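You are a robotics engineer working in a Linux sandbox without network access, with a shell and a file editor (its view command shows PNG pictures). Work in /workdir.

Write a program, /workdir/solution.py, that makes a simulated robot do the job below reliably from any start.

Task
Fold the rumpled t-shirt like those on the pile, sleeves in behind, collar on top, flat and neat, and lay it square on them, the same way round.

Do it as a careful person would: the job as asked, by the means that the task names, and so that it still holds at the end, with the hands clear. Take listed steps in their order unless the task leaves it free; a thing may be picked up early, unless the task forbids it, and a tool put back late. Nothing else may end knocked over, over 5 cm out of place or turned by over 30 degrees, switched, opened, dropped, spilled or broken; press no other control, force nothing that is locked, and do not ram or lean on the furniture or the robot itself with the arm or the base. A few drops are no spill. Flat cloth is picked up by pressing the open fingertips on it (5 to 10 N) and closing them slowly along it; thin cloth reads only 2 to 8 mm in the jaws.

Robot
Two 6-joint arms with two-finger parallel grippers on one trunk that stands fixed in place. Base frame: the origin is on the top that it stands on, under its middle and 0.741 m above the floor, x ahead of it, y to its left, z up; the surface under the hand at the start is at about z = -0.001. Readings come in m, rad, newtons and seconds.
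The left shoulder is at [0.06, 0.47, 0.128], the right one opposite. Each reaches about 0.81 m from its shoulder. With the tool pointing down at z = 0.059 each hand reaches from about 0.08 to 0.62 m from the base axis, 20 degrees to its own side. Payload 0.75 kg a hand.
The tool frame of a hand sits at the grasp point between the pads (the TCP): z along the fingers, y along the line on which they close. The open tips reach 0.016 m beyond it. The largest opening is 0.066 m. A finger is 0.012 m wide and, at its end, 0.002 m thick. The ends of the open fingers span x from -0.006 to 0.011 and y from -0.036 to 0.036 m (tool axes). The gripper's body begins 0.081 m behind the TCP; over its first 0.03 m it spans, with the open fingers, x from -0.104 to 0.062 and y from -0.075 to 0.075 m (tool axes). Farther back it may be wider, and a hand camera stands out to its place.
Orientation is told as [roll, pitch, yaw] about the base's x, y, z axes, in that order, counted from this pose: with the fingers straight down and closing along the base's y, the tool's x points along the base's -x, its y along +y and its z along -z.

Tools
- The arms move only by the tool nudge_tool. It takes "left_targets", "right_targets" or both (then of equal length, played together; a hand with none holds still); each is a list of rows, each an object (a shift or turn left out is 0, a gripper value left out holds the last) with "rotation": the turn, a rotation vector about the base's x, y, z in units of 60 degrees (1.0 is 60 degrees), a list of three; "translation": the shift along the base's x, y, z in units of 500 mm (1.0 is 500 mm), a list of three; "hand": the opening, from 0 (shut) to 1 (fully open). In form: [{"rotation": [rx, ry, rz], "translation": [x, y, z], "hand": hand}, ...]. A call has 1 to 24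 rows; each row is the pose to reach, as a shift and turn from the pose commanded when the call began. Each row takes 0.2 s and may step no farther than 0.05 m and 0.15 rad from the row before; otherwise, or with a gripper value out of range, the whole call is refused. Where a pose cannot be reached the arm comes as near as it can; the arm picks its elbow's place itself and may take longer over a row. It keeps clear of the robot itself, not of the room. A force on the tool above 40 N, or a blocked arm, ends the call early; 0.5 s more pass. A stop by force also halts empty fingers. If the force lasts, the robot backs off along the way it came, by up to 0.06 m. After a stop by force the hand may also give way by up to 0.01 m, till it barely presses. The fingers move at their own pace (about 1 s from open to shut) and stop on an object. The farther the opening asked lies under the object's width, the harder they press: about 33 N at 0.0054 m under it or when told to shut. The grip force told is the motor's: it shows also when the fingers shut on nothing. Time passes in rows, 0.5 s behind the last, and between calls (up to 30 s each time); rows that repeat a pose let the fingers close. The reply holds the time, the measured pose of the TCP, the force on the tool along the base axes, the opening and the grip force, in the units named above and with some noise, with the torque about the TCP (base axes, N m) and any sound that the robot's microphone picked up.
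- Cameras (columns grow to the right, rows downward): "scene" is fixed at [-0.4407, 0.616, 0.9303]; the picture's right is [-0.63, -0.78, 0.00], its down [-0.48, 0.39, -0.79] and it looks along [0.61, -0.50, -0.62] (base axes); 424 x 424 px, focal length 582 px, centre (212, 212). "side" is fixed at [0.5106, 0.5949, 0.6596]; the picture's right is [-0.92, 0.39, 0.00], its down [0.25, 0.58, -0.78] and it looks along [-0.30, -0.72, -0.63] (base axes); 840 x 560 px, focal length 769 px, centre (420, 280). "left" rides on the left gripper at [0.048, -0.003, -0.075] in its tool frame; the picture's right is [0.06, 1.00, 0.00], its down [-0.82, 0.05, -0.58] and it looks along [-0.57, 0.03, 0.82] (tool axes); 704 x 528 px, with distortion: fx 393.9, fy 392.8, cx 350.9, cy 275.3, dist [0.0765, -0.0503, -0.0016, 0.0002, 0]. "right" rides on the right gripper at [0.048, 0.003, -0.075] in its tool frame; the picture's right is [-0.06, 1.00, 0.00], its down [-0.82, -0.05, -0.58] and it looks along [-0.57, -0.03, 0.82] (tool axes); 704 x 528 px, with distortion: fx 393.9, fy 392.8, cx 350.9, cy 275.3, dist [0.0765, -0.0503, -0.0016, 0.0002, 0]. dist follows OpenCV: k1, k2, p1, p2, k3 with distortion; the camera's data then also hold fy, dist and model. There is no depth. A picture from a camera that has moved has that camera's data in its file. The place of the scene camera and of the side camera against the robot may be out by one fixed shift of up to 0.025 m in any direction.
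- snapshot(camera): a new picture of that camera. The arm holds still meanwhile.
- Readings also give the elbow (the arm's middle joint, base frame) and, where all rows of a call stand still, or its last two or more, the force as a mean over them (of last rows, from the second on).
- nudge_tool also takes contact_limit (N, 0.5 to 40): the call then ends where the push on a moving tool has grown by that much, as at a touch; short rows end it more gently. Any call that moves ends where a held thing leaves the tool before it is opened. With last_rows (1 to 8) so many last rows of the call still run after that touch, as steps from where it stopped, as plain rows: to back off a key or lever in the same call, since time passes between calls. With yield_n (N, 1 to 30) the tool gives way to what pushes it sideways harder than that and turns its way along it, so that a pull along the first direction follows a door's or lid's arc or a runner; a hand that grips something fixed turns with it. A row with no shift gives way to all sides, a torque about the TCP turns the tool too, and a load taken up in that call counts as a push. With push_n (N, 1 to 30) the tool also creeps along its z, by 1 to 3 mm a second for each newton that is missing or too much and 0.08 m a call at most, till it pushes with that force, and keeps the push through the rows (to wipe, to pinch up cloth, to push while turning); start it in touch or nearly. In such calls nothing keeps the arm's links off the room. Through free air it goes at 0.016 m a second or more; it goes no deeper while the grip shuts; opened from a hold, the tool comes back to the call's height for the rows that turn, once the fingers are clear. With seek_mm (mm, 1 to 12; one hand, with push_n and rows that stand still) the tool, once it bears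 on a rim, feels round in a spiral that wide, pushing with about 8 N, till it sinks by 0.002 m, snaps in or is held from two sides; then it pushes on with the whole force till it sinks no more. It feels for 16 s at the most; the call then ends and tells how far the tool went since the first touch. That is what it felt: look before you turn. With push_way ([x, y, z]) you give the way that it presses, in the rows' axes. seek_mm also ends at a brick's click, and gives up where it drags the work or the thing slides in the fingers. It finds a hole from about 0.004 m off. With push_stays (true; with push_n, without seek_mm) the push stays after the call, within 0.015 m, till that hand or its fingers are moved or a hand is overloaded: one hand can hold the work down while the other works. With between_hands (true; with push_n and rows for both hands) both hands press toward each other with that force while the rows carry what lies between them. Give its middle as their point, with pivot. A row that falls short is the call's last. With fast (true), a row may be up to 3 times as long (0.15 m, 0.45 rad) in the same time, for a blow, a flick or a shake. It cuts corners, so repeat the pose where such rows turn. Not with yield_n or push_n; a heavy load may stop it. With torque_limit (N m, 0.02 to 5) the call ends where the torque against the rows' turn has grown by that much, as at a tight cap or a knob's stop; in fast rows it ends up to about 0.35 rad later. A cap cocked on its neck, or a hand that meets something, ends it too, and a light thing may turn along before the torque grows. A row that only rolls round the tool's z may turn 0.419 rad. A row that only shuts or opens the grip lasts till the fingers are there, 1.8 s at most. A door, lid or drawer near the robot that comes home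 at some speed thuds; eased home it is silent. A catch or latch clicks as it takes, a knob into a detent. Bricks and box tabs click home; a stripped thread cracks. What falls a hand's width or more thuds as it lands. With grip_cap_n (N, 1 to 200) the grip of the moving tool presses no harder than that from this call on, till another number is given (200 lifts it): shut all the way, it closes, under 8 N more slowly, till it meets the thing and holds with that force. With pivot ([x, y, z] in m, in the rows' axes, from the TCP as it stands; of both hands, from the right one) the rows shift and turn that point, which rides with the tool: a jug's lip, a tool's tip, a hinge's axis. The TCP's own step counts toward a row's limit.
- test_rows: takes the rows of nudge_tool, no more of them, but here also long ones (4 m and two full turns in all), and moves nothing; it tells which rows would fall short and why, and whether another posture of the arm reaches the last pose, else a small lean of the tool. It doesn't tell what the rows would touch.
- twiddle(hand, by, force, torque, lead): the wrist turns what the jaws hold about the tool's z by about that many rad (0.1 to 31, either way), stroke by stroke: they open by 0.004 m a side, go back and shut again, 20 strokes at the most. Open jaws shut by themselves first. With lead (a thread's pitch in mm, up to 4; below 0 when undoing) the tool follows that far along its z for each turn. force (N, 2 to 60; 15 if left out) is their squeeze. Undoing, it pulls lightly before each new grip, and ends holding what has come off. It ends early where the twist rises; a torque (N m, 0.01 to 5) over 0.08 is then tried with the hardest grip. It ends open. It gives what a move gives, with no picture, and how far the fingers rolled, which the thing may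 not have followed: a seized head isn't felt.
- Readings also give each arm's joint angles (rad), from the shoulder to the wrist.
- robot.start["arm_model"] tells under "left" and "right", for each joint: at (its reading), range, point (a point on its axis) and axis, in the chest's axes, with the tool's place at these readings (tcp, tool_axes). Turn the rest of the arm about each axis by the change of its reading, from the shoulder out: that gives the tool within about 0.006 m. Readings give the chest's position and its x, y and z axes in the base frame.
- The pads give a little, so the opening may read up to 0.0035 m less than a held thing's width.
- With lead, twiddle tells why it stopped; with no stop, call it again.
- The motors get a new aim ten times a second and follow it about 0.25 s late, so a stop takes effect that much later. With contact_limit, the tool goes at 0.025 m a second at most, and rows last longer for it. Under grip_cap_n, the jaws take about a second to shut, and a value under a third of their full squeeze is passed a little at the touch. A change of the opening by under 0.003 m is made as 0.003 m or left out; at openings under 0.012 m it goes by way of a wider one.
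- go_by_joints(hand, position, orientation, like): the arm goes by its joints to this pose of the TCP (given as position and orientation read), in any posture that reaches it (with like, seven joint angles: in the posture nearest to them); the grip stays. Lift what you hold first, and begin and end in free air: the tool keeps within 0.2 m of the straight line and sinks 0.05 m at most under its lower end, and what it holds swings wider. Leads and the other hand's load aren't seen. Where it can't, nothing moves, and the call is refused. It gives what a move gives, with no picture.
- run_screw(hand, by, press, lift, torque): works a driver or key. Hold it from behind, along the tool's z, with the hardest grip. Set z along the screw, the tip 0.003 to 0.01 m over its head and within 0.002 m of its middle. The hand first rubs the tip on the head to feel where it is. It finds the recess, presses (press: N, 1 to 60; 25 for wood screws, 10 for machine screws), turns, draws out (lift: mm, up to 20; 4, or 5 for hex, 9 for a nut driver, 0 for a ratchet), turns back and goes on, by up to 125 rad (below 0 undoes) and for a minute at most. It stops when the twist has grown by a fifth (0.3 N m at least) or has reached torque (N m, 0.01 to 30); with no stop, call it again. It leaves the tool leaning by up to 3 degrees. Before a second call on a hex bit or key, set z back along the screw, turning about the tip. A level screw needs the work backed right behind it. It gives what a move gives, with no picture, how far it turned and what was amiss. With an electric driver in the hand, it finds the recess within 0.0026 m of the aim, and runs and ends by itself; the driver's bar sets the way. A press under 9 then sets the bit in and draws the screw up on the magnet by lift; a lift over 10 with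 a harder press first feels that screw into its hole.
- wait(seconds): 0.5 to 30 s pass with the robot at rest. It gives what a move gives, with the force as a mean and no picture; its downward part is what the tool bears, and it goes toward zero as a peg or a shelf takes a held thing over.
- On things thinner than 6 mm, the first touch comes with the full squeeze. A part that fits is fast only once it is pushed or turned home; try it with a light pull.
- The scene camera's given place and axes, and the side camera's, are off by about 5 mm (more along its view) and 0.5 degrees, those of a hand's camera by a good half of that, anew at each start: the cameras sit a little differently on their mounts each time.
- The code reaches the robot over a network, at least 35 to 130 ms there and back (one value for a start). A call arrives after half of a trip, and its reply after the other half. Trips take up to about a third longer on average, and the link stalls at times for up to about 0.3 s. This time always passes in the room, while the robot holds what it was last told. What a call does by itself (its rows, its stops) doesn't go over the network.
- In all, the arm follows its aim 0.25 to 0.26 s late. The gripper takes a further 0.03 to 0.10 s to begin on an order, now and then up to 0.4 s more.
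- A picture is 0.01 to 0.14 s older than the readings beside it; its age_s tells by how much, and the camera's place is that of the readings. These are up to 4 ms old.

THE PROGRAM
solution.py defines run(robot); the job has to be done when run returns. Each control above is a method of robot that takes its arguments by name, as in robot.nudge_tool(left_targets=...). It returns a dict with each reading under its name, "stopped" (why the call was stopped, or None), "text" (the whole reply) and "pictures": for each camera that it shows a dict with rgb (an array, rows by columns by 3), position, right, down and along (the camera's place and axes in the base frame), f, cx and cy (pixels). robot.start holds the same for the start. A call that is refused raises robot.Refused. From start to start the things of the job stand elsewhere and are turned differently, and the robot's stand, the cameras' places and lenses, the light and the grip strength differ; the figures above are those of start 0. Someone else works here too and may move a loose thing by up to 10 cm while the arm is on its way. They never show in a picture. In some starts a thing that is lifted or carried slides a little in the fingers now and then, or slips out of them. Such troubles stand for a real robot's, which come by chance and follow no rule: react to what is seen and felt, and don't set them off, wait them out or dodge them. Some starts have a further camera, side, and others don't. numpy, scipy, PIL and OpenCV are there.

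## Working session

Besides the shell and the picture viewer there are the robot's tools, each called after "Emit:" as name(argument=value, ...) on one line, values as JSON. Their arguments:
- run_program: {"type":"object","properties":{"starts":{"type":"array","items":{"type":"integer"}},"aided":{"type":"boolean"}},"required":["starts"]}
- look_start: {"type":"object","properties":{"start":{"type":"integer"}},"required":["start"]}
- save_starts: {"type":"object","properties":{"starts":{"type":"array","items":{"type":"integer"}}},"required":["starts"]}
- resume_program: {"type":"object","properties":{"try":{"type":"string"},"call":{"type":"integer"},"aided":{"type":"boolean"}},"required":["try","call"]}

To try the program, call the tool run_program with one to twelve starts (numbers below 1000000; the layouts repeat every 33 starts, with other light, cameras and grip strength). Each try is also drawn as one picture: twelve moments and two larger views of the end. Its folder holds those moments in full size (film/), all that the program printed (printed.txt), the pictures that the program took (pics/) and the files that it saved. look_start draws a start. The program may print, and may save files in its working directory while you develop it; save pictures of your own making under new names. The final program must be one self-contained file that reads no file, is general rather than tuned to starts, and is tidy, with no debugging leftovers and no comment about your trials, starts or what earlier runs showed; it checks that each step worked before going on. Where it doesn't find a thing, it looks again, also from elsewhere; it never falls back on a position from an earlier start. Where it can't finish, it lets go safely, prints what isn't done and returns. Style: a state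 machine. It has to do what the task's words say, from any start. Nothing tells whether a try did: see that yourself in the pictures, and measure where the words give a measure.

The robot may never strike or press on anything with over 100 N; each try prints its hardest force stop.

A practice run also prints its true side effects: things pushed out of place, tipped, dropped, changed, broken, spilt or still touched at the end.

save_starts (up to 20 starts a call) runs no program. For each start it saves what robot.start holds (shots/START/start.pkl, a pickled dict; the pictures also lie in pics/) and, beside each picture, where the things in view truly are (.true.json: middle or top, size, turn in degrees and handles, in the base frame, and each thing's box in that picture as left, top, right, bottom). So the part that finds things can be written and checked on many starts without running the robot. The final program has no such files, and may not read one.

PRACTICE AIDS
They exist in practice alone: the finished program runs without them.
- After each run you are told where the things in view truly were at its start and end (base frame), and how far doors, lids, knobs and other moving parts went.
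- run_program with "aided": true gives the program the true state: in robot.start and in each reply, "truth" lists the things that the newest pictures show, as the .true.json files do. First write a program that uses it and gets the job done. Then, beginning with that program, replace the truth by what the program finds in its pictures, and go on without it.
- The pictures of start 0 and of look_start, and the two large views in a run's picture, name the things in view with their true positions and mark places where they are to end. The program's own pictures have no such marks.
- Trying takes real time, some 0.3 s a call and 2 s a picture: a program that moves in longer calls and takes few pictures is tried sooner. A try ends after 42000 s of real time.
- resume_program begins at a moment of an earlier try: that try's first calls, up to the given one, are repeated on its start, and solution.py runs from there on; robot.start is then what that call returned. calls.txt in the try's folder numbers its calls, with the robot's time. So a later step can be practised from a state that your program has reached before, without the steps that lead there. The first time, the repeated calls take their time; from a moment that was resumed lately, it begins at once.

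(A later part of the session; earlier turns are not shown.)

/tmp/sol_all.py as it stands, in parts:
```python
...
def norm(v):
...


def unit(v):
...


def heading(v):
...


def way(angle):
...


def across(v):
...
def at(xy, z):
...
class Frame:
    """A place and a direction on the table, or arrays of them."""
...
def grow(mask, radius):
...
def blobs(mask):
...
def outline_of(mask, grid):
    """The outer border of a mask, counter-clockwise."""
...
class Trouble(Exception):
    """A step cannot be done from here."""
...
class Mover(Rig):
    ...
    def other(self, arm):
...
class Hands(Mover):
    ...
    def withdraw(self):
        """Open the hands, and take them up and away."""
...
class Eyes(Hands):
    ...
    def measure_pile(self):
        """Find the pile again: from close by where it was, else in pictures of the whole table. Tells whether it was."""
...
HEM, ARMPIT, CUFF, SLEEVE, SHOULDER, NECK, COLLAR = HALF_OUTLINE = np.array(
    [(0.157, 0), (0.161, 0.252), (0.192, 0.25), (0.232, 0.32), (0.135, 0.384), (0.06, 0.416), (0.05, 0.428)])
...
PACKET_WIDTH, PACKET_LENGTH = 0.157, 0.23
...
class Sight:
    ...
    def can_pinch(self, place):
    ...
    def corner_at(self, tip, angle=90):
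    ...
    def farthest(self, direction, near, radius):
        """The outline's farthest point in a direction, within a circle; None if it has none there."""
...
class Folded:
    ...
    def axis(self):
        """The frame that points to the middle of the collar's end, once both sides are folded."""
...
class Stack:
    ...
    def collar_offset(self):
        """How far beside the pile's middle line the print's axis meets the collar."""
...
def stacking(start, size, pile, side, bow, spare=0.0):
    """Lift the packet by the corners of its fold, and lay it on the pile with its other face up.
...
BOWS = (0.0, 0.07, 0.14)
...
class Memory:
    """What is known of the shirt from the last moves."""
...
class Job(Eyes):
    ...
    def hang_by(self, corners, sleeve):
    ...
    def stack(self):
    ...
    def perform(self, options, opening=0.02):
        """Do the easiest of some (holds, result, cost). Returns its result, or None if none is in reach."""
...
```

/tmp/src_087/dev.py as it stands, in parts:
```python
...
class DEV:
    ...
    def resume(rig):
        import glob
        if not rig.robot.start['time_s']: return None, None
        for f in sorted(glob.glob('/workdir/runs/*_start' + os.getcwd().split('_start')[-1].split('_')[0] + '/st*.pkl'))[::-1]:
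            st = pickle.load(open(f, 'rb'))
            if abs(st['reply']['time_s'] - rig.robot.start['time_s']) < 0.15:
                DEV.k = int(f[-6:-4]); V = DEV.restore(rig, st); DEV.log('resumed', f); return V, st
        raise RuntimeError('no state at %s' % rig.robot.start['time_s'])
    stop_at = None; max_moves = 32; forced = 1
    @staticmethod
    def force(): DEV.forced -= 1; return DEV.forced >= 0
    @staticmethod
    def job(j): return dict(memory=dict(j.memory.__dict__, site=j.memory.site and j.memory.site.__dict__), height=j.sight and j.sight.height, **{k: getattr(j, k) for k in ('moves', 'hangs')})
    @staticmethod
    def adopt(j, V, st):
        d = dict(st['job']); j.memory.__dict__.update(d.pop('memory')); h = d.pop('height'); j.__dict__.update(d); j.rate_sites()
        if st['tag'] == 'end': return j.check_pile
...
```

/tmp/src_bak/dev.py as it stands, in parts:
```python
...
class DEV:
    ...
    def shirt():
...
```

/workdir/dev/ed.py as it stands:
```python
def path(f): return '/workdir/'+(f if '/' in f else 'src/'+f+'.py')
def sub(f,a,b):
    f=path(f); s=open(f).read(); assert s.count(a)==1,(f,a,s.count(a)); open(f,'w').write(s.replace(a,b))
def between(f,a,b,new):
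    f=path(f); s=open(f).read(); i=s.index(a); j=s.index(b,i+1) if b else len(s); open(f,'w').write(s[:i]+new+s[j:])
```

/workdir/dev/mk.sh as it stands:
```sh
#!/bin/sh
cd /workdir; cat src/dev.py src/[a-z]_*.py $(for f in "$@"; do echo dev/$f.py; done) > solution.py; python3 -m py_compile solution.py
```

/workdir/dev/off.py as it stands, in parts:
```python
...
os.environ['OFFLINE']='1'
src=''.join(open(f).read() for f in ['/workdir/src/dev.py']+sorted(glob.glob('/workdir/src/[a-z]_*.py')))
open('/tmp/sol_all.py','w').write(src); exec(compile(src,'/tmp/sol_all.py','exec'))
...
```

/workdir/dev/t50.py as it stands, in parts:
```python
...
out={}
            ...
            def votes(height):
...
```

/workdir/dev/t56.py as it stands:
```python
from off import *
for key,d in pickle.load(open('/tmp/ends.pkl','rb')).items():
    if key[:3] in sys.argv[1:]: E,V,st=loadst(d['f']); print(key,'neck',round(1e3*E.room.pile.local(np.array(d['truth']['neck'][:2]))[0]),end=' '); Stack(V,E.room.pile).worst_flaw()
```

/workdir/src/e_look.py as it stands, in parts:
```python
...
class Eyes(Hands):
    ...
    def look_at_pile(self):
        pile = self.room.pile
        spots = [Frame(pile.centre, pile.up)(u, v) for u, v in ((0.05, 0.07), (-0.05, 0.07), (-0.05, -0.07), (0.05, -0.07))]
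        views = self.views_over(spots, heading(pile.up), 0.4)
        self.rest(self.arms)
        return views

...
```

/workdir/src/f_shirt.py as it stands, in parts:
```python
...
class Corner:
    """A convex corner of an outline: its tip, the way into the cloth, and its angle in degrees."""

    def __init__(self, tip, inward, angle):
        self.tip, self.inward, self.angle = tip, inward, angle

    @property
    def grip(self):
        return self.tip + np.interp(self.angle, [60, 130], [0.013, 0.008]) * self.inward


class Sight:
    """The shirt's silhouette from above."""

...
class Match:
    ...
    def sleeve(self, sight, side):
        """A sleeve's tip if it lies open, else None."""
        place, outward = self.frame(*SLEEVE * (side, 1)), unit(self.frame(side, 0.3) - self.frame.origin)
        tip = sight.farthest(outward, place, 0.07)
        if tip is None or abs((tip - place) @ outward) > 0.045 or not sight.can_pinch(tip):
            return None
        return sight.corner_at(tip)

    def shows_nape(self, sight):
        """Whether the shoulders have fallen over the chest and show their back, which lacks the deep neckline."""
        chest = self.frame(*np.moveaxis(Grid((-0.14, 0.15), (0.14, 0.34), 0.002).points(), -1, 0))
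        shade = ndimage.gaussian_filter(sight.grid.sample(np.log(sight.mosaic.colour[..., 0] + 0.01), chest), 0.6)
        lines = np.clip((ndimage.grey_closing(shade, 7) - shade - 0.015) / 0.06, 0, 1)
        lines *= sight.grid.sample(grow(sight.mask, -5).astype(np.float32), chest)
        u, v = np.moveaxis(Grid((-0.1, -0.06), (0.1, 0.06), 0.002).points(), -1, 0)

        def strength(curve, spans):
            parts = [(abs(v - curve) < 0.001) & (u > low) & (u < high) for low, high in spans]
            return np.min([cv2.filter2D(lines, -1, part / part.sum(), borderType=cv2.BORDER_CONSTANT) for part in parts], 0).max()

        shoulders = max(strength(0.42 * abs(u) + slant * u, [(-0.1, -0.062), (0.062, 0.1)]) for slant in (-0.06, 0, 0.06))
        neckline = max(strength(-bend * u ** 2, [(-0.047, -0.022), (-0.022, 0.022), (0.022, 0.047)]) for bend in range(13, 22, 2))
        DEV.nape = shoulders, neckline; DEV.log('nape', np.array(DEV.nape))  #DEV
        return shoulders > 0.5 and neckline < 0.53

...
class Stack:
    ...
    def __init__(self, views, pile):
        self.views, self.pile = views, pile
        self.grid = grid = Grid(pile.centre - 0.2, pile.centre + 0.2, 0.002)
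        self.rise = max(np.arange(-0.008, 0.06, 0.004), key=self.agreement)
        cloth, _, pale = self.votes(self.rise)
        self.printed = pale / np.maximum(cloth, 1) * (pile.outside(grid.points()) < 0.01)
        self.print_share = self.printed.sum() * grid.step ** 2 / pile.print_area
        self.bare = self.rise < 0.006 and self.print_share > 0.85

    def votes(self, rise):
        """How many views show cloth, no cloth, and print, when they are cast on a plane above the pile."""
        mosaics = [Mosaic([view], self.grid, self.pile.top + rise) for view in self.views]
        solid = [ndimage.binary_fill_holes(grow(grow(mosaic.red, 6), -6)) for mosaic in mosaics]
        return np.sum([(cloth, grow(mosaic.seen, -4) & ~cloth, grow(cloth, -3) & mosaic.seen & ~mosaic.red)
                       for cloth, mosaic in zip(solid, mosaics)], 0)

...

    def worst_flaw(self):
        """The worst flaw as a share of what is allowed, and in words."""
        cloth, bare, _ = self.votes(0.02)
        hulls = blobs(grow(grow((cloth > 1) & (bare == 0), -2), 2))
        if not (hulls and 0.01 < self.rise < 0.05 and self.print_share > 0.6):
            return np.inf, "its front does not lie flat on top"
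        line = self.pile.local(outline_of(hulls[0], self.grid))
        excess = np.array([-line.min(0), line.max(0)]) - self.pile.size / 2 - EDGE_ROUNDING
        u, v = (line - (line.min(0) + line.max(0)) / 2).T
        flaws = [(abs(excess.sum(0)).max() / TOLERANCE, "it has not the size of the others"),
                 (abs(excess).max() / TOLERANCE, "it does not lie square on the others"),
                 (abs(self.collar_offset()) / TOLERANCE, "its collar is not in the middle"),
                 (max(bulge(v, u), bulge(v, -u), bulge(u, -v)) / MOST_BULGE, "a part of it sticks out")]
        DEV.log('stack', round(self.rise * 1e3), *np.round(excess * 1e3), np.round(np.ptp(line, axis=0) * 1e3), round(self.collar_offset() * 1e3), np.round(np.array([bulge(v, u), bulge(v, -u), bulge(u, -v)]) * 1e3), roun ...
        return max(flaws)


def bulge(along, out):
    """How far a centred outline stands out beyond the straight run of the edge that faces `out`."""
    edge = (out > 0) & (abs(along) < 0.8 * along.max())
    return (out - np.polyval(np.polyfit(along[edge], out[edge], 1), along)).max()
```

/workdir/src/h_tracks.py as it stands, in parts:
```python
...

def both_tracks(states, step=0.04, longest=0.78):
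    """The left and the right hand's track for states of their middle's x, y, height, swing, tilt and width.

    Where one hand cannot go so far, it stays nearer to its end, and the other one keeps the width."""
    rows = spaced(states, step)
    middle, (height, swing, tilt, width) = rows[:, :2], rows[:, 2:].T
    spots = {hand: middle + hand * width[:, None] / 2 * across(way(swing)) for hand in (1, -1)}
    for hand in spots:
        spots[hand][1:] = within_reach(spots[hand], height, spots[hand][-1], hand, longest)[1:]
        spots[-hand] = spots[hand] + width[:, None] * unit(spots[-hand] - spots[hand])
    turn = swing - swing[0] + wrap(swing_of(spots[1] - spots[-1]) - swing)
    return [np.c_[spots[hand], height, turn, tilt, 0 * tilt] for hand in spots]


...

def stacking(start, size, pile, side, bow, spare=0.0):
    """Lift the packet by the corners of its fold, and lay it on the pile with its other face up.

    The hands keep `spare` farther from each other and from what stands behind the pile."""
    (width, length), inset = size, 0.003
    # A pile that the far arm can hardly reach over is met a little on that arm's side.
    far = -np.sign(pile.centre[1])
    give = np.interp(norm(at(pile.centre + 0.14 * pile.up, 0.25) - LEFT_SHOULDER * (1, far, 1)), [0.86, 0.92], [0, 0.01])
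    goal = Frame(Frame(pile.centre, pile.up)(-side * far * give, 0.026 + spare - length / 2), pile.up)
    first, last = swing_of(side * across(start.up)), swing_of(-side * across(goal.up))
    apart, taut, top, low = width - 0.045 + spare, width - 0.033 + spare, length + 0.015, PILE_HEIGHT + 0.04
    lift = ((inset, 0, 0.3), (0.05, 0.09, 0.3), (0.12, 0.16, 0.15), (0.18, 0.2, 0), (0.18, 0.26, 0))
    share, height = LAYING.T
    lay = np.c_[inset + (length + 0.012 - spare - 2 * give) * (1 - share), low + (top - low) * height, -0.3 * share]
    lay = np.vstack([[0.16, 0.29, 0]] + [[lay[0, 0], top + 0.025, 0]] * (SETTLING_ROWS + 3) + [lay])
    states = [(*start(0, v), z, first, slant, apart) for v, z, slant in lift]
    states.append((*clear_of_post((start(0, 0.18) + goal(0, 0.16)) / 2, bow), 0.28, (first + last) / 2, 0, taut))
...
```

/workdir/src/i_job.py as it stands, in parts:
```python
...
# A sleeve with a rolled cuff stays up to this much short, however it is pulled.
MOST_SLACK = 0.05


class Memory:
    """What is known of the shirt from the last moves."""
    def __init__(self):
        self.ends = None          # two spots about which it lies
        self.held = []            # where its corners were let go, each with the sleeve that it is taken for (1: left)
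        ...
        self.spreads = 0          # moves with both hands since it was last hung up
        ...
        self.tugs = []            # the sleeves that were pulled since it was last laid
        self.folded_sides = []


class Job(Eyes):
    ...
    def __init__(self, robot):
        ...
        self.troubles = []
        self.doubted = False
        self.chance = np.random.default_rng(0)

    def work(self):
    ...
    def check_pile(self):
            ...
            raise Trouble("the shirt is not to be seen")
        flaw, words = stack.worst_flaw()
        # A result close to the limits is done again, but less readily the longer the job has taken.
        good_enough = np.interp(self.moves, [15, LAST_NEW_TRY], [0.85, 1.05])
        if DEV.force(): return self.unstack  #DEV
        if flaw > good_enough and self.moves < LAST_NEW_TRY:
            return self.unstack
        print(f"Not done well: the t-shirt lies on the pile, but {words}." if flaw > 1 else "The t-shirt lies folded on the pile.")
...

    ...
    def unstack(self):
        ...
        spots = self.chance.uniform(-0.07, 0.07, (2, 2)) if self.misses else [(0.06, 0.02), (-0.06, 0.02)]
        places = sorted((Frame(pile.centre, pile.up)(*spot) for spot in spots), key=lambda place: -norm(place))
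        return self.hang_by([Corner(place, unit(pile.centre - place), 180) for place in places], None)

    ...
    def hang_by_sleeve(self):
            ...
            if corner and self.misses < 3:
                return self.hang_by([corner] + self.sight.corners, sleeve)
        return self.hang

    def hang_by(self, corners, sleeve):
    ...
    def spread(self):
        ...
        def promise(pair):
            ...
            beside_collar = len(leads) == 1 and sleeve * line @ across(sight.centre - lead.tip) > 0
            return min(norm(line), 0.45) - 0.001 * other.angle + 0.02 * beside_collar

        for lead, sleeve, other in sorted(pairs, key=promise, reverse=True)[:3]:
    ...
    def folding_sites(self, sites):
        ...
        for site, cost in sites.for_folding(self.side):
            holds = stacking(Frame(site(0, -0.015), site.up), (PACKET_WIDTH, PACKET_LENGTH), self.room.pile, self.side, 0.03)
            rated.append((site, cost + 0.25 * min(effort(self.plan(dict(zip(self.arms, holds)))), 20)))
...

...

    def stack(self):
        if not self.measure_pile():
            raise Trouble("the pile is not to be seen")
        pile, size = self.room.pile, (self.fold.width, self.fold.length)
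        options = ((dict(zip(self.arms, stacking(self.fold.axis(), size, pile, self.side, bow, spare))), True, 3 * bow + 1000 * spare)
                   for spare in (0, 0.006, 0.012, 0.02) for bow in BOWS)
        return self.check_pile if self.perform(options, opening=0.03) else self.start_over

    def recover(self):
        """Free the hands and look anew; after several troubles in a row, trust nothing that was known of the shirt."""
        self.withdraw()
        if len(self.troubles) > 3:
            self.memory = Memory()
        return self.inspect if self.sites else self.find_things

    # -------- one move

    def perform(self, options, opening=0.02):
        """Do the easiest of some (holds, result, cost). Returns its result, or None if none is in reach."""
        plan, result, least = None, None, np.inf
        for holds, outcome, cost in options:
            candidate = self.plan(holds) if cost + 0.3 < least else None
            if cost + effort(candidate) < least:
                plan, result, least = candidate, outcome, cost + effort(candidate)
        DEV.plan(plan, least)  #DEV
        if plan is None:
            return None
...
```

```bash
cd /workdir/dev; sed -n 140,303p ../src/b_vision.py
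```

```text
        eyes, axes = map(np.array, zip(*(view.pose(errors(x, view.arm)) for view in views)))
        a = np.einsum("nij,nj->ni", axes[first], matches[:, 2:5])
        b = np.einsum("nij,nj->ni", axes[second], matches[:, 5:8])
        a, b = a / a[:, 2:], b / b[:, 2:]
        foot = eyes[first] - a * eyes[first, 2:]
        gap, slant = foot - eyes[second] + b * eyes[second, 2:], a - b
        z = np.clip(-(gap * slant).sum(1) / ((slant ** 2).sum(1) + 1e-9), -0.02, 0.075)[:, None]
        return (gap + slant * z)[:, :2], foot + a * z

    def misfit(x, scale):
        miss = meet(x)[0]
        miss = unit(miss) * np.sqrt(np.log1p((norm(miss) / scale) ** 2))[:, None]
        level = [(tip_height(*arm.forward(q + errors(x, arm)[:6])) - usual_table - x[24]) / 0.001 for arm, q in touches]
        return np.r_[0.7 * miss.ravel(), level, x / spread]

    x = np.zeros(25)
    for scale in (0.02, 0.004, 0.0015):
        x = least_squares(misfit, x, x_scale=spread, max_nfev=12, args=(scale,)).x
    for arm in arms:
        arm.joints = arm.joints - arm.offsets + errors(x, arm)[:6]
        arm.offsets, arm.mount = errors(x, arm)[:6], errors(x, arm)[6:]
    miss, spots = meet(x)
    DEV.log('cal', len(miss), np.percentile(norm(miss), [50, 80]) * 1e3, [np.degrees(a.offsets) for a in arms], usual_table + x[24])  #DEV
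    return usual_table + x[24], spots[norm(miss) < 0.002]


def tip_height(place, axes):
    """Height of the lowest corner of the shut fingertips."""
    return min((place + axes @ [x, 0, TIP])[2] for x in (-0.006, 0.011))


class Mosaic:
    """Several views joined into one map, in colours relative to the table's; a `pile` is left out."""

    def __init__(self, views, grid, height, pile=None):
        self.grid = grid
        points = grid.points()
        colour = np.zeros(grid.shape + (3,), np.float32)
        weight = np.zeros(grid.shape, np.float32)
        red_votes, bare_votes = np.zeros(grid.shape, int), np.zeros(grid.shape, int)
        for view in views:
            rgb, free = view.from_above(grid, height)
            relative = rgb.astype(np.float32) / view.table_colour()
            red = redness(relative * 160) > REDNESS
            dark = ~red & (relative.max(2) < 0.42)
            free &= ~grow(grow(dark, -0.008 / grid.step), 0.014 / grid.step)
            eye = view.pose()[0]
            if pile is not None:
                raised = points + (eye[:2] - points) * (pile.top - height) / (eye[2] - height)
                free &= np.minimum(pile.outside(points), pile.outside(raised)) > 0.016
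            red_votes += free & red
            bare_votes += free & ~grow(grow(red, 0.008 / grid.step), -0.008 / grid.step) & ~dark
            distance = np.hypot(2.0 * norm(points - eye[:2]), eye[2])
            border = cv2.distanceTransform(free.astype(np.uint8), cv2.DIST_L2, 3) * grid.step
            share = (np.minimum(border / 0.04, 1) ** 2 * (0.4 / distance) ** 8).astype(np.float32)
            colour += relative * share[..., None]
            weight += share
        self.seen = weight > 0
        self.colour = colour / np.maximum(weight, 1e-30)[..., None]
        self.red = self.seen & (redness(self.colour * 160) > REDNESS)
        self.red_in_all = (red_votes > 0) & (bare_votes * 6 < red_votes)


def find_edges(mosaic):
    """The table's long edges as (normal, offset, whether a wall rises there)."""
    grid = mosaic.grid
    shade = np.log(cv2.GaussianBlur(mosaic.colour, (0, 0), 1.0) + 0.02)
    points = grid.points()
    plates = (points[..., 0] < PLATE_FRONT + 0.02) & (abs(points[..., 1]) > PLATE_INNER - 0.02)
    usable = grow(mosaic.seen & ~grow(mosaic.red, 0.02 / grid.step) & ~plates, -4)
    layers = (shade[..., 1], 3 * (shade[..., 0] - shade[..., 1]), 2 * (shade[..., 1] - shade[..., 2]))
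    offsets, run = np.arange(0.02, 0.76, 0.003), np.arange(-0.55, 0.55, 0.01)

    def contrast(normal):
        spots = offsets[:, None, None] * normal + run[:, None] * across(normal)
        valid = grid.sample(usable.astype(np.float32), spots) > 0.99
        steps = np.array([grid.sample(layer, spots + 0.006 * normal) - grid.sample(layer, spots - 0.006 * normal)
                          for layer in layers])
        return abs((np.clip(steps, -0.15, 0.15) * valid).sum(2)).sum(0) / (valid.sum(1) + 15)

    angles = np.radians(np.arange(-32, 32, 0.7))
    ahead = np.array([contrast(way(a)) * (offsets > 0.2) for a in angles])
    behind = np.array([contrast(-way(a)) * (offsets < 0.45) for a in angles])
    best = np.argmax(ahead.max(1) + behind.max(1))
    edges = []
    for normal, scores in ((way(angles[best]), ahead[best]), (-way(angles[best]), behind[best])):
        strong = np.flatnonzero((scores >= ndimage.maximum_filter1d(scores, 7)) & (scores > 0.7 * scores.max()))
        offset = offsets[strong[0]] if scores.max() > 0.06 else 0.25
        beyond = usable & (points @ normal > offset + 0.03) & (abs(points[..., 1]) < 0.5)
        floor = beyond.sum() > 200 and np.median(layers[1][beyond]) > 0.15
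        edges.append((normal, offset, not floor))
    return edges


def blobs(mask):
    labels, count = ndimage.label(mask)
    sizes = np.bincount(labels.ravel(), minlength=count + 1)[1:]
    return [labels == k + 1 for k in np.argsort(-sizes)[:4]]


def outline_of(mask, grid):
    """The outer border of a mask, counter-clockwise."""
    contours, _ = cv2.findContours(mask.astype(np.uint8), cv2.RETR_EXTERNAL, cv2.CHAIN_APPROX_NONE)
    line = grid.place(max(contours, key=cv2.contourArea)[:, 0, ::-1])
    return line if cv2.contourArea(line.astype(np.float32), True) > 0 else line[::-1]


class Packet:
    """A folded shirt seen from above: a rectangle whose `up` points to the collar."""

    def __init__(self, mask, printed, grid, top):
        self.top = top
        line = outline_of(mask, grid)
        _, sides, angle = cv2.minAreaRect(line.astype(np.float32))
        up = way(np.radians(angle + 90 * (sides[1] > sides[0])))
        for _ in range(2):
            u, v = line @ across(up), line @ up
            middle = abs(v - (v.max() + v.min()) / 2) < 0.36 * np.ptp(v)
            flanks = [middle & (s * (u - u.mean()) > 0) for s in (-1, 1)]
            up = unit(up + np.mean([np.polyfit(v[k], u[k], 1)[0] for k in flanks]) * across(up))
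        self.print_area = printed.sum() * grid.step ** 2
        print_place = grid.points()[printed if printed.any() else mask].mean(0)
        if (print_place - grid.points()[mask].mean(0)) @ up > 0:
            up = -up
        u, v = line @ across(up), line @ up
        low, high = np.percentile(np.c_[u, v], [2, 98], axis=0)
        self.up, self.size = up, high - low + grid.step
        self.centre = (low + high) / 2 @ np.array([across(up), up])
        self.fill = mask.sum() * grid.step ** 2 / self.size.prod()
        self.print_middle = self.local(print_place)

    def local(self, xy):
        return (xy - self.centre) @ np.array([across(self.up), self.up]).T

    def outside(self, xy):
        """Distance from the rectangle, below zero within it."""
        excess = abs(self.local(xy)) - self.size / 2
        return norm(np.maximum(excess, 0)) + np.minimum(excess.max(-1), 0)


def find_pile(views, top, before=None):
    """The most rectangular patch of cloth at this height, near the pile as seen `before`; or None."""
    grid = Grid((-0.25, -0.56), (0.64, 0.56), 0.002)
    red = Mosaic(views, grid, top - 0.008).red
    solid = np.any([ndimage.binary_fill_holes(grow(grow(blob, 10), -10)) for blob in blobs(red)] + [red], 0)
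    found = []
    for core in blobs(grow(solid, -0.045 / grid.step)):
        mask = blobs(grow(grow(solid & grow(core, 0.066 / grid.step), -3), 3))[0]
        found.append(Packet(mask, grow(mask, -4) & ~red, grid, top))
    DEV.log('pile', [(p.centre, p.size, round(p.fill, 2), round(p.print_area * 1e4)) for p in found])  #DEV
    found = [packet for packet in found if packet.fill > 0.8 and packet.size.min() > 0.12
             and (before is None or norm(packet.centre - before.centre) < 0.13 and norm(packet.size - before.size) < 0.03)]
    return max(found, key=lambda packet: packet.fill, default=None)


def pile_is_gone(views, pile):
    """Whether the views show bare table where a good part of the pile was."""
    grid = Grid(pile.centre - 0.16, pile.centre + 0.16, 0.004)
    mosaic, points = Mosaic(views, grid, pile.top - 0.008), grid.points()
    below_shoulders = (pile.outside(points) < -0.008) & (pile.local(points)[..., 1] < 0.06)
    bare = grow(mosaic.seen & ~grow(grow(mosaic.red, 5), -5), -1) & below_shoulders
    return bare.sum() * grid.step ** 2 > 0.0025
```

```bash
cd /workdir/dev; cat > /tmp/e1.py <<'EOF'
from ed import *
sub('b_vision','''    def local(self, xy):
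        return (xy - self.centre) @ np.array([across(self.up), self.up]).T
''','''    @property
    def frame(self):
        return Frame(self.centre, self.up)

    def local(self, xy):
        return self.frame.local(xy)
''')
sub('b_vision','''        self.print_middle = self.local(print_place)
''','')
sub('e_look','[Frame(pile.centre, pile.up)(u, v) for','[pile.frame(u, v) for')
sub('h_tracks','def stacking(start, size, pile, side, bow, spare=0.0):','def stacking(start, size, aim, side, bow, spare=0.0):')
sub('h_tracks','and lay it on the pile with its other face up.','and lay it with its other face up and its middle on `aim`.')
sub('h_tracks','far = -np.sign(pile.centre[1])','far = -np.sign(aim.origin[1])')
sub('h_tracks','at(pile.centre + 0.14 * pile.up, 0.25)','at(aim(0, 0.14), 0.25)')
sub('h_tracks','Frame(Frame(pile.centre, pile.up)(-side * far * give, 0.026 + spare - length / 2), pile.up)','Frame(aim(-side * far * give, 0.026 + spare - length / 2), aim.up)')
# stack measure
between('f_shirt','''        self.bare = self.rise < 0.006''','''    def votes(self, rise):''','''        self.bare = self.rise < 0.006 and print_share > 0.85
        cloth, bare, _ = self.votes(0.02)
        hulls = blobs(grow(grow((cloth > 1) & (bare == 0), -2), 2))
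        self.flat = bool(hulls) and 0.01 < self.rise < 0.05 and print_share > 0.6
        self.line = pile.local(outline_of(hulls[0], grid)) if hulls else None

''')
sub('f_shirt','self.print_share = self.printed','print_share = self.printed')
between('f_shirt','''    def worst_flaw(self):''','''        excess = np.array([-line.min(0)''','''    def misplacement(self):
        """How far the shirt lies to the left and ahead of where it should, and by how much it is turned."""
        if not self.flat:
            return np.zeros(3)
        middle = (self.line.min(0) + self.line.max(0)) / 2
        return np.r_[middle, (self.collar_offset() - middle[0]) / self.pile.size[1]]

    def worst_flaw(self):
        """The worst flaw as a share of what is allowed, and in words."""
        if not self.flat:
            return np.inf, "its front does not lie flat on top"
        line = self.line
''')
between('f_shirt','''    edge = (out > 0) & (abs(along)''',None,'''    stations = along.max() * np.linspace(-0.95, 0.95, 31)
    edge = np.array([out[abs(along - station) < 0.003].max() for station in stations])
    slope = np.median(edge[15:-3] - edge[3:-15]) / (stations[12] - stations[0])
    straight = edge - slope * stations
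    return straight.max() - np.median(straight[3:-3])


''')
between('f_shirt','''        """A sleeve's tip if it lies open, else None."""''','''    def shows_nape''','''        """A sleeve's tip, or the nearest spot that can be pinched, if it lies open; else None."""
        place, outward = self.frame(*SLEEVE * (side, 1)), unit(self.frame(side, 0.3) - self.frame.origin)
        tip = sight.farthest(outward, place, 0.07)
        if tip is None or abs((tip - place) @ outward) > 0.045:
            return None
        near = [spot for spot in sight.outline[norm(sight.outline - tip) < 0.06] if sight.can_pinch(spot)]
        return sight.corner_at(min(near, key=lambda spot: norm(spot - tip))) if near else None

''')
# job
sub('i_job','''        self.folded_sides = []
''','''        self.folded_sides = []
        self.on_pile = False
''')
sub('i_job','''        self.doubted = False
''','''        self.doubted = False
        self.correction = self.misplacement = np.zeros(3)
''')
sub('i_job','''        flaw, words = stack.worst_flaw()
''','''        self.memory.on_pile, self.misplacement = True, stack.misplacement()
        flaw, words = stack.worst_flaw()
''')
sub('i_job','(Frame(pile.centre, pile.up)(*spot) for','(pile.frame(*spot) for')
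sub('i_job','''                return self.hang_by([corner] + self.sight.corners, sleeve)
        return self.hang
''','''                return self.hang_by([corner] + self.sight.corners, sleeve)
        return self.hang if self.memory.lowest is None else self.hang_by_lowest
''')
sub('i_job','''            return min(norm(line), 0.45) - 0.001 * other.angle + 0.02 * beside_collar
''','''            luck = 0.01 * min(self.hangs - 1, 6) * self.chance.random()
            return min(norm(line), 0.45) - 0.001 * other.angle + 0.02 * beside_collar + luck
''')
sub('i_job','(PACKET_WIDTH, PACKET_LENGTH), self.room.pile, self.side, 0.03)','(PACKET_WIDTH, PACKET_LENGTH), self.room.pile.frame, self.side, 0.03)')
between('i_job','''    def stack(self):''','''    # -------- one move''','''    def stack(self):
        """Carry the packet to the pile, allowing for how it came to lie the last time."""
        if not self.measure_pile():
            raise Trouble("the pile is not to be seen")
        pile, size = self.room.pile, (self.fold.width, self.fold.length)
        self.correction = np.clip(self.correction - 0.7 * self.misplacement, -MOST_CORRECTION, MOST_CORRECTION)
        self.misplacement = np.zeros(3)

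        def options():
            for spare, bow in product((0, 0.006, 0.012, 0.02), BOWS):
                left, ahead, turn = self.correction * (1 - spare / 0.02)
                aim = Frame(pile.frame(left, ahead), way(heading(pile.up) + turn))
                yield dict(zip(self.arms, stacking(self.fold.axis(), size, aim, self.side, bow, spare))), True, 3 * bow + 1000 * spare

        return self.check_pile if self.perform(options(), opening=0.03) else self.start_over

    def recover(self):
        """Free the hands and look anew; after several troubles in a row, trust nothing that was known of the shirt."""
        self.withdraw()
        if self.memory.on_pile:
            return self.check_pile
        if len(self.troubles) > 3:
            self.memory = Memory()
        return self.inspect if self.sites else self.find_things

''')
sub('i_job','''MOST_SLACK = 0.05
''','''MOST_SLACK = 0.05
# How far the packet may be aimed to the side of the pile, ahead of it, and turned against it.
MOST_CORRECTION = np.array([0.015, 0.015, 0.12])
''')
sub('src/dev.py','max_moves = 32; forced = 1','max_moves = 14; forced = 0')
EOF
PYTHONPATH=. python3 /tmp/e1.py; cat t50.py; (timeout 500 python3 t50.py 082 087 && timeout 300 python3 t56.py 082 087) | sed 's/\.\([] ]\)/\1/g; s/  */ /g'
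```

```text
from off import *
# t50.py runs : cache hull + print of all end marks
out={}
if os.path.exists('/tmp/ends.pkl'): out=pickle.load(open('/tmp/ends.pkl','rb'))
for run in sys.argv[1:]:
  for d in sorted(glob.glob(f'/workdir/runs/{run}_start*')):
    for l in open(d+'/log.txt'):
        if 'MARK' in l and ' end ' in l:
            f=d+'/st%02d.pkl'%int(l.split('MARK')[1].split()[0]); key=f.split('runs/')[1].replace('_start',' ').replace('/st',':')[:-4]
            if key in out: continue
            E,V,st=loadst(f); pile=E.room.pile; S=Stack(V,pile)
            grid=Grid(pile.centre - 0.2, pile.centre + 0.2, 0.002)
            def votes(height):
                mosaics = [Mosaic([view], grid, pile.top + height) for view in V]
                solid = [ndimage.binary_fill_holes(grow(grow(mosaic.red, 6), -6)) for mosaic in mosaics]
                return np.sum([(cloth, grow(mosaic.seen, -4) & ~cloth, grow(cloth, -3) & mosaic.seen & ~mosaic.red) for cloth, mosaic in zip(solid, mosaics)], 0).astype('u1')
            out[key]=dict(pile=pile.__dict__,top=votes(S.rise),mid=votes(0.02),truth=st['truth'],f=f,rise=S.rise)
pickle.dump(out,open('/tmp/ends.pkl','wb')); print(len(out))
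53
082 36:08 neck 11 stack 32 [-7 -0] [12 -2] [196 224] 4 [ 1 3 11] 0.71
082 37:08 neck -23 stack 32 [ 4 10] [ 1 -7] [193 229] -29 [7 1 5] 1.16
082 39:08 neck -3 stack 28 [-1 8] [ 4 -4] [191 230] -4 [ 1 3 11] 0.72
082 41:12 neck -2 stack 16 [ 3 13] [17 -7] [209 232] 0 [ 5 6 12] 0.82
082 42:10 neck -1 stack 28 [ 3 17] [ 7 -14] [198 229] -2 [ 2 2 20] 1.33
082 44:08 neck 18 stack 32 [-7 -2] [13 -2] [193 222] 15 [1 2 7] 0.59
082 45:08 neck -41 stack 24 [23 14] [-7 -6] [203 232] -41 [ 2 3 16] 1.63
082 47:08 neck 9 stack 24 [ 0 -5] [14 8] [202 230] 1 [3 3 3] 0.55
082 48:09 neck -7 stack 28 [13 -6] [5 4] [206 223] -12 [2 7 5] 0.71
082 49:08 neck 20 stack 32 [2 6] [5 4] [196 237] 11 [ 3 6 12] 0.8
082 55:10 neck -15 stack 28 [-0 7] [11 -7] [199 226] -7 [ 9 1 15] 0.97
082 73:20 neck -5 stack 36 [1 9] [-1 -7] [187 229] -4 [ 2 4 14] 0.92
087 101:08 neck -17 stack 24 [ 12 -10] [-3 4] [196 219] -17 [2 5 4] 0.68
087 101:27 neck 12 stack 28 [ 6 -4] [6 7] [199 228] 6 [2 2 8] 0.53
087 106:09 neck -11 stack 28 [ 1 -2] [ 8 -1] [196 223] -9 [ 2 3 17] 1.14
087 109:12 neck 5 stack 32 [5 7] [14 -3] [206 229] 0 [ 3 2 21] 1.42
087 109:13 neck 4 stack 28 [6 6] [14 -4] [207 227] -5 [ 3 1 22] 1.48
087 109:25 neck 28 087 57:11 neck 20 stack 24 [7 3] [10 9] [205 241] 15 [ 3 4 11] 0.72
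087 57:12 neck 18 stack 24 [3 3] [10 7] [202 239] 14 [ 4 1 12] 0.82
087 58:24 neck -3 stack 28 [ 4 -10] [8 3] [200 221] -5 [5 2 9] 0.6
087 60:09 neck -36 stack 28 [16 5] [-3 3] [201 235] -35 [5 3 7] 1.41
087 60:29 neck -18 stack 32 [ 4 12] [ 1 -11] [194 227] -19 [ 2 2 26] 1.73
087 64:08 neck -7 stack 36 [-7 5] [17 -1] [198 231] -7 [ 6 1 20] 1.3
087 78:09 neck 2 stack 20 [ 9 -2] [17 2] [213 225] 3 [ 3 2 24] 1.63
087 79:08 neck -16 stack 28 [-1 5] [-0 -7] [187 225] -22 [ 8 4 17] 1.16
087 79:22 neck -32 stack 28 [13 -2] [1 1] [203 225] -34 [ 4 1 14] 1.37
087 85:08 neck -10 stack 20 [22 11] [10 -7] [223 231] -13 [ 5 3 16] 1.28
087 85:24 neck -56 stack 28 [28 17] [-3 -4] [213 240] -51 [ 2 2 11] 2.05
087 85:26 neck -60 stack 24 [26 18] [-5 -6] [210 239] -56 [ 1 4 10] 2.25
087 92:10 neck 25 stack 32 [10 3] [21 -9] [219 221] 22 [ 9 4 21] 1.4
087 92:23 neck 4 stack 20 [31 7] [12 -3] [232 231] -11 [ 4 5 10] 1.75
087 92:32 neck 6 stack 28 [ 9 12] [ 13 -18] [210 221] -15 [ 9 5 21] 1.37
087 95:11 neck 47 stack 20 [ 2 13] [19 4] [209 244] 33 [1 4 9] 1.33
087 95:20 neck 37 stack 16 [-2 7] [19 11] [205 245] 25 [ 2 5 18] 1.18
087 95:29 neck 27 stack 16 [3 1] [21 11] [211 238] 19 [6 2 6] 0.94
```

```bash
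cd /workdir/dev; cat ob2.py; R=../runs; python3 ob2.py 4 $R/082_start42/st10.pkl $R/087_start109/st12.pkl $R/087_start64/st08.pkl $R/087_start78/st09.pkl $R/087_start106/st09.pkl $R/082_start36/st08.pkl $R/082_start47/st08.pkl $R/082_start48/st09.pkl && echo ok
```

```text
from off import *
# ob2.py cols marks : the two views from over the fold end, rectified at the top's height, fold end only
ims=[]
for f in sys.argv[2:]:
    E,V,st=loadst(f); P=E.room.pile; F=Frame(P.centre,P.up)
    class RG(Grid):
        def points(s): p=Grid.points(s); return F(p[...,1],p[...,0])
    g=RG((-0.155,-0.125),(-0.055,0.125),0.0005)
    v=min(V,key=lambda v:P.local(v.pose()[0][:2])[1]); rgb,_=v.from_above(g,P.top+0.02); r=rgb[...,0].astype('f4'); m=np.median(r[20:80,100:400])
    im=np.clip((r/m-0.3)*230,0,255).astype('u1'); ims.append(label(np.dstack([im]*3),f.split('runs/')[1]))
tile(ims,int(sys.argv[1]))
ok
```

View /workdir/pics/m.png

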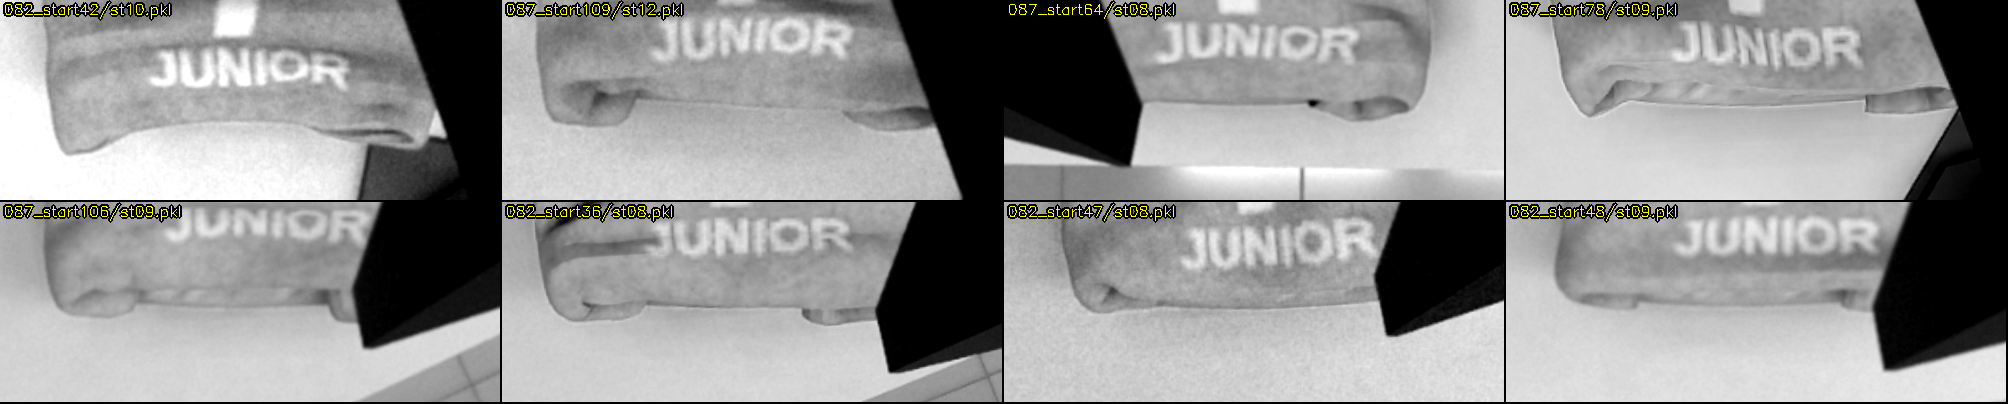

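```bash
cd /workdir/dev; cat > /tmp/e1.py <<'EOF'
from ed import *
between('f_shirt','''    stations = along.max()''',None,'''    stations = along.max() * np.linspace(-0.95, 0.95, 31)
    edge = np.array([out[abs(along - station) < 0.003].max() for station in stations])
    run = (abs(stations) < 0.85 * along.max()) & (edge > np.median(edge) - 0.012)
    return (edge - np.polyval(np.polyfit(stations[run], edge[run], 1), stations)).max()


''')
EOF
PYTHONPATH=. python3 /tmp/e1.py; timeout 300 python3 t56.py 082 087 | sed 's/\.\([] ]\)/\1/g; s/  */ /g' | awk '{printf "%s %s %s %s %s; ", $2,$(NF-3),$(NF-2),$(NF-1),$NF}'; echo; R=../runs/087_start; cat dry.py; timeout 250 python3 dry.py ${R}64/st15.pkl ${R}78/st15.pkl ${R}78/st08.pkl 2>&1 | cut -c1-200
```

```text
36:08 [2 3 5] 0.5; 37:08 [8 2 4] 1.16; 39:08 [2 3 9] 0.61; 41:12 6 4 10] 0.82; 42:10 3 4 15] 0.97; 44:08 [2 2 4] 0.59; 45:08 [4 2 8] 1.63; 47:08 [6 3 3] 0.55; 48:09 [2 3 4] 0.71; 49:08 [3 4 7] 0.47; 55:10 [10 2 9] 0.68; 73:20 [4 3 8] 0.54; 101:08 [2 6 4] 0.68; 101:27 [2 2 5] 0.47; 106:09 2 2 11] 0.76; 109:12 4 3 11] 0.77; 109:13 4 2 12] 0.82; 109:25 [3 4 6] 0.65; 57:12 [3 3 7] 0.57; 58:24 [6 3 4] 0.48; 60:09 [3 3 5] 1.41; 60:29 [2 3 8] 0.76; 64:08 7 3 12] 0.8; 78:09 4 2 13] 1.03; 79:08 5 3 14] 0.91; 79:22 [3 5 9] 1.37; 85:08 7 8 11] 1.28; 85:24 6 9 10] 2.05; 85:26 [5 8 8] 2.25; 92:10 9 3 12] 1.21; 92:23 [6 6 8] 1.75; 92:32 [11 2 10] 0.88; 95:11 [2 4 6] 1.33; 95:20 [3 5 9] 1.01; 95:29 [7 3 6] 0.94; 
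from off import *
# dry.py files: what would the job do from these marks
for f in sys.argv[1:]:
    J,V,st=loadst(f,Job); print('==',f)
    if 'job' not in st:
        T=st['truth']; m={}
        if st['tag']=='strip': m=dict(held=[np.array(T['own_corners'][3][:2])])
        if st['tag'] in('waist','pull','side1','side2'): m=dict(collar_way=np.array([-1.,0]),folded_sides={'side1':[1],'side2':[1,-1]}.get(st['tag'],[]))
        st['job']=dict(memory=m,height=0.005+0.004*len(m.get('folded_sides',[])))
    s=DEV.adopt(J,V,st); J.look_at_pile=lambda:V
    import off; off.find_pile=lambda V,t,p=None:p
    try:
        while s: print(s.__name__,end=' '); s=s()
    except StopAsyncIteration: pass
    except Trouble as t: print('TROUBLE',t)
== ../runs/087_start64/st15.pkl
judge judge_open match 200 92 0.02 0.004 False [True, True, True, False]
straighten plan 2.89 [('right', 0.33, array([ 0.237, -0.535]), array([ 0.242, -0.532]), 40), ('left', 1.6, array([ 0.434, -0.108]), array([ 0.118, -0.068]), 40)]
== ../runs/087_start78/st15.pkl
judge judge_open match 162 40 0.0 0.011 False [True, True, True, False]
straighten plan 1.34 [('right', 0.42, array([-0.031, -0.237]), array([ 0.002, -0.292]), 41), ('left', 0.47, array([0.306, 0.037]), array([0.118, 0.142]), 41)]
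== ../runs/087_start78/st08.pkl
judge judge_sides sides [0.166 0.226] [0.083 0.079 0.075 0.071 0.064] [0.087 0.089 0.089 0.089 0.086]
stack plan 14.4 [('right', 11.48, array([ 0.075, -0.142]), array([0.057, 0.182]), 50), ('left', 2.5, array([ 0.08 , -0.021]), array([-0.013,  0.295]), 50)]
```

```bash
cd /workdir/dev; cat > /tmp/e1.py <<'EOF'
from ed import *
sub('i_job','''        if DEV.force(): return self.unstack  #DEV
''','''        if DEV.force(): return self.unstack  #DEV
        if DEV.once: return None  #DEV
''')
sub('src/dev.py','max_moves = 14; forced = 0','max_moves = 14; forced = 0; once = True')
EOF
PYTHONPATH=. python3 /tmp/e1.py; ./mk.sh
```

```text
(no output)
```

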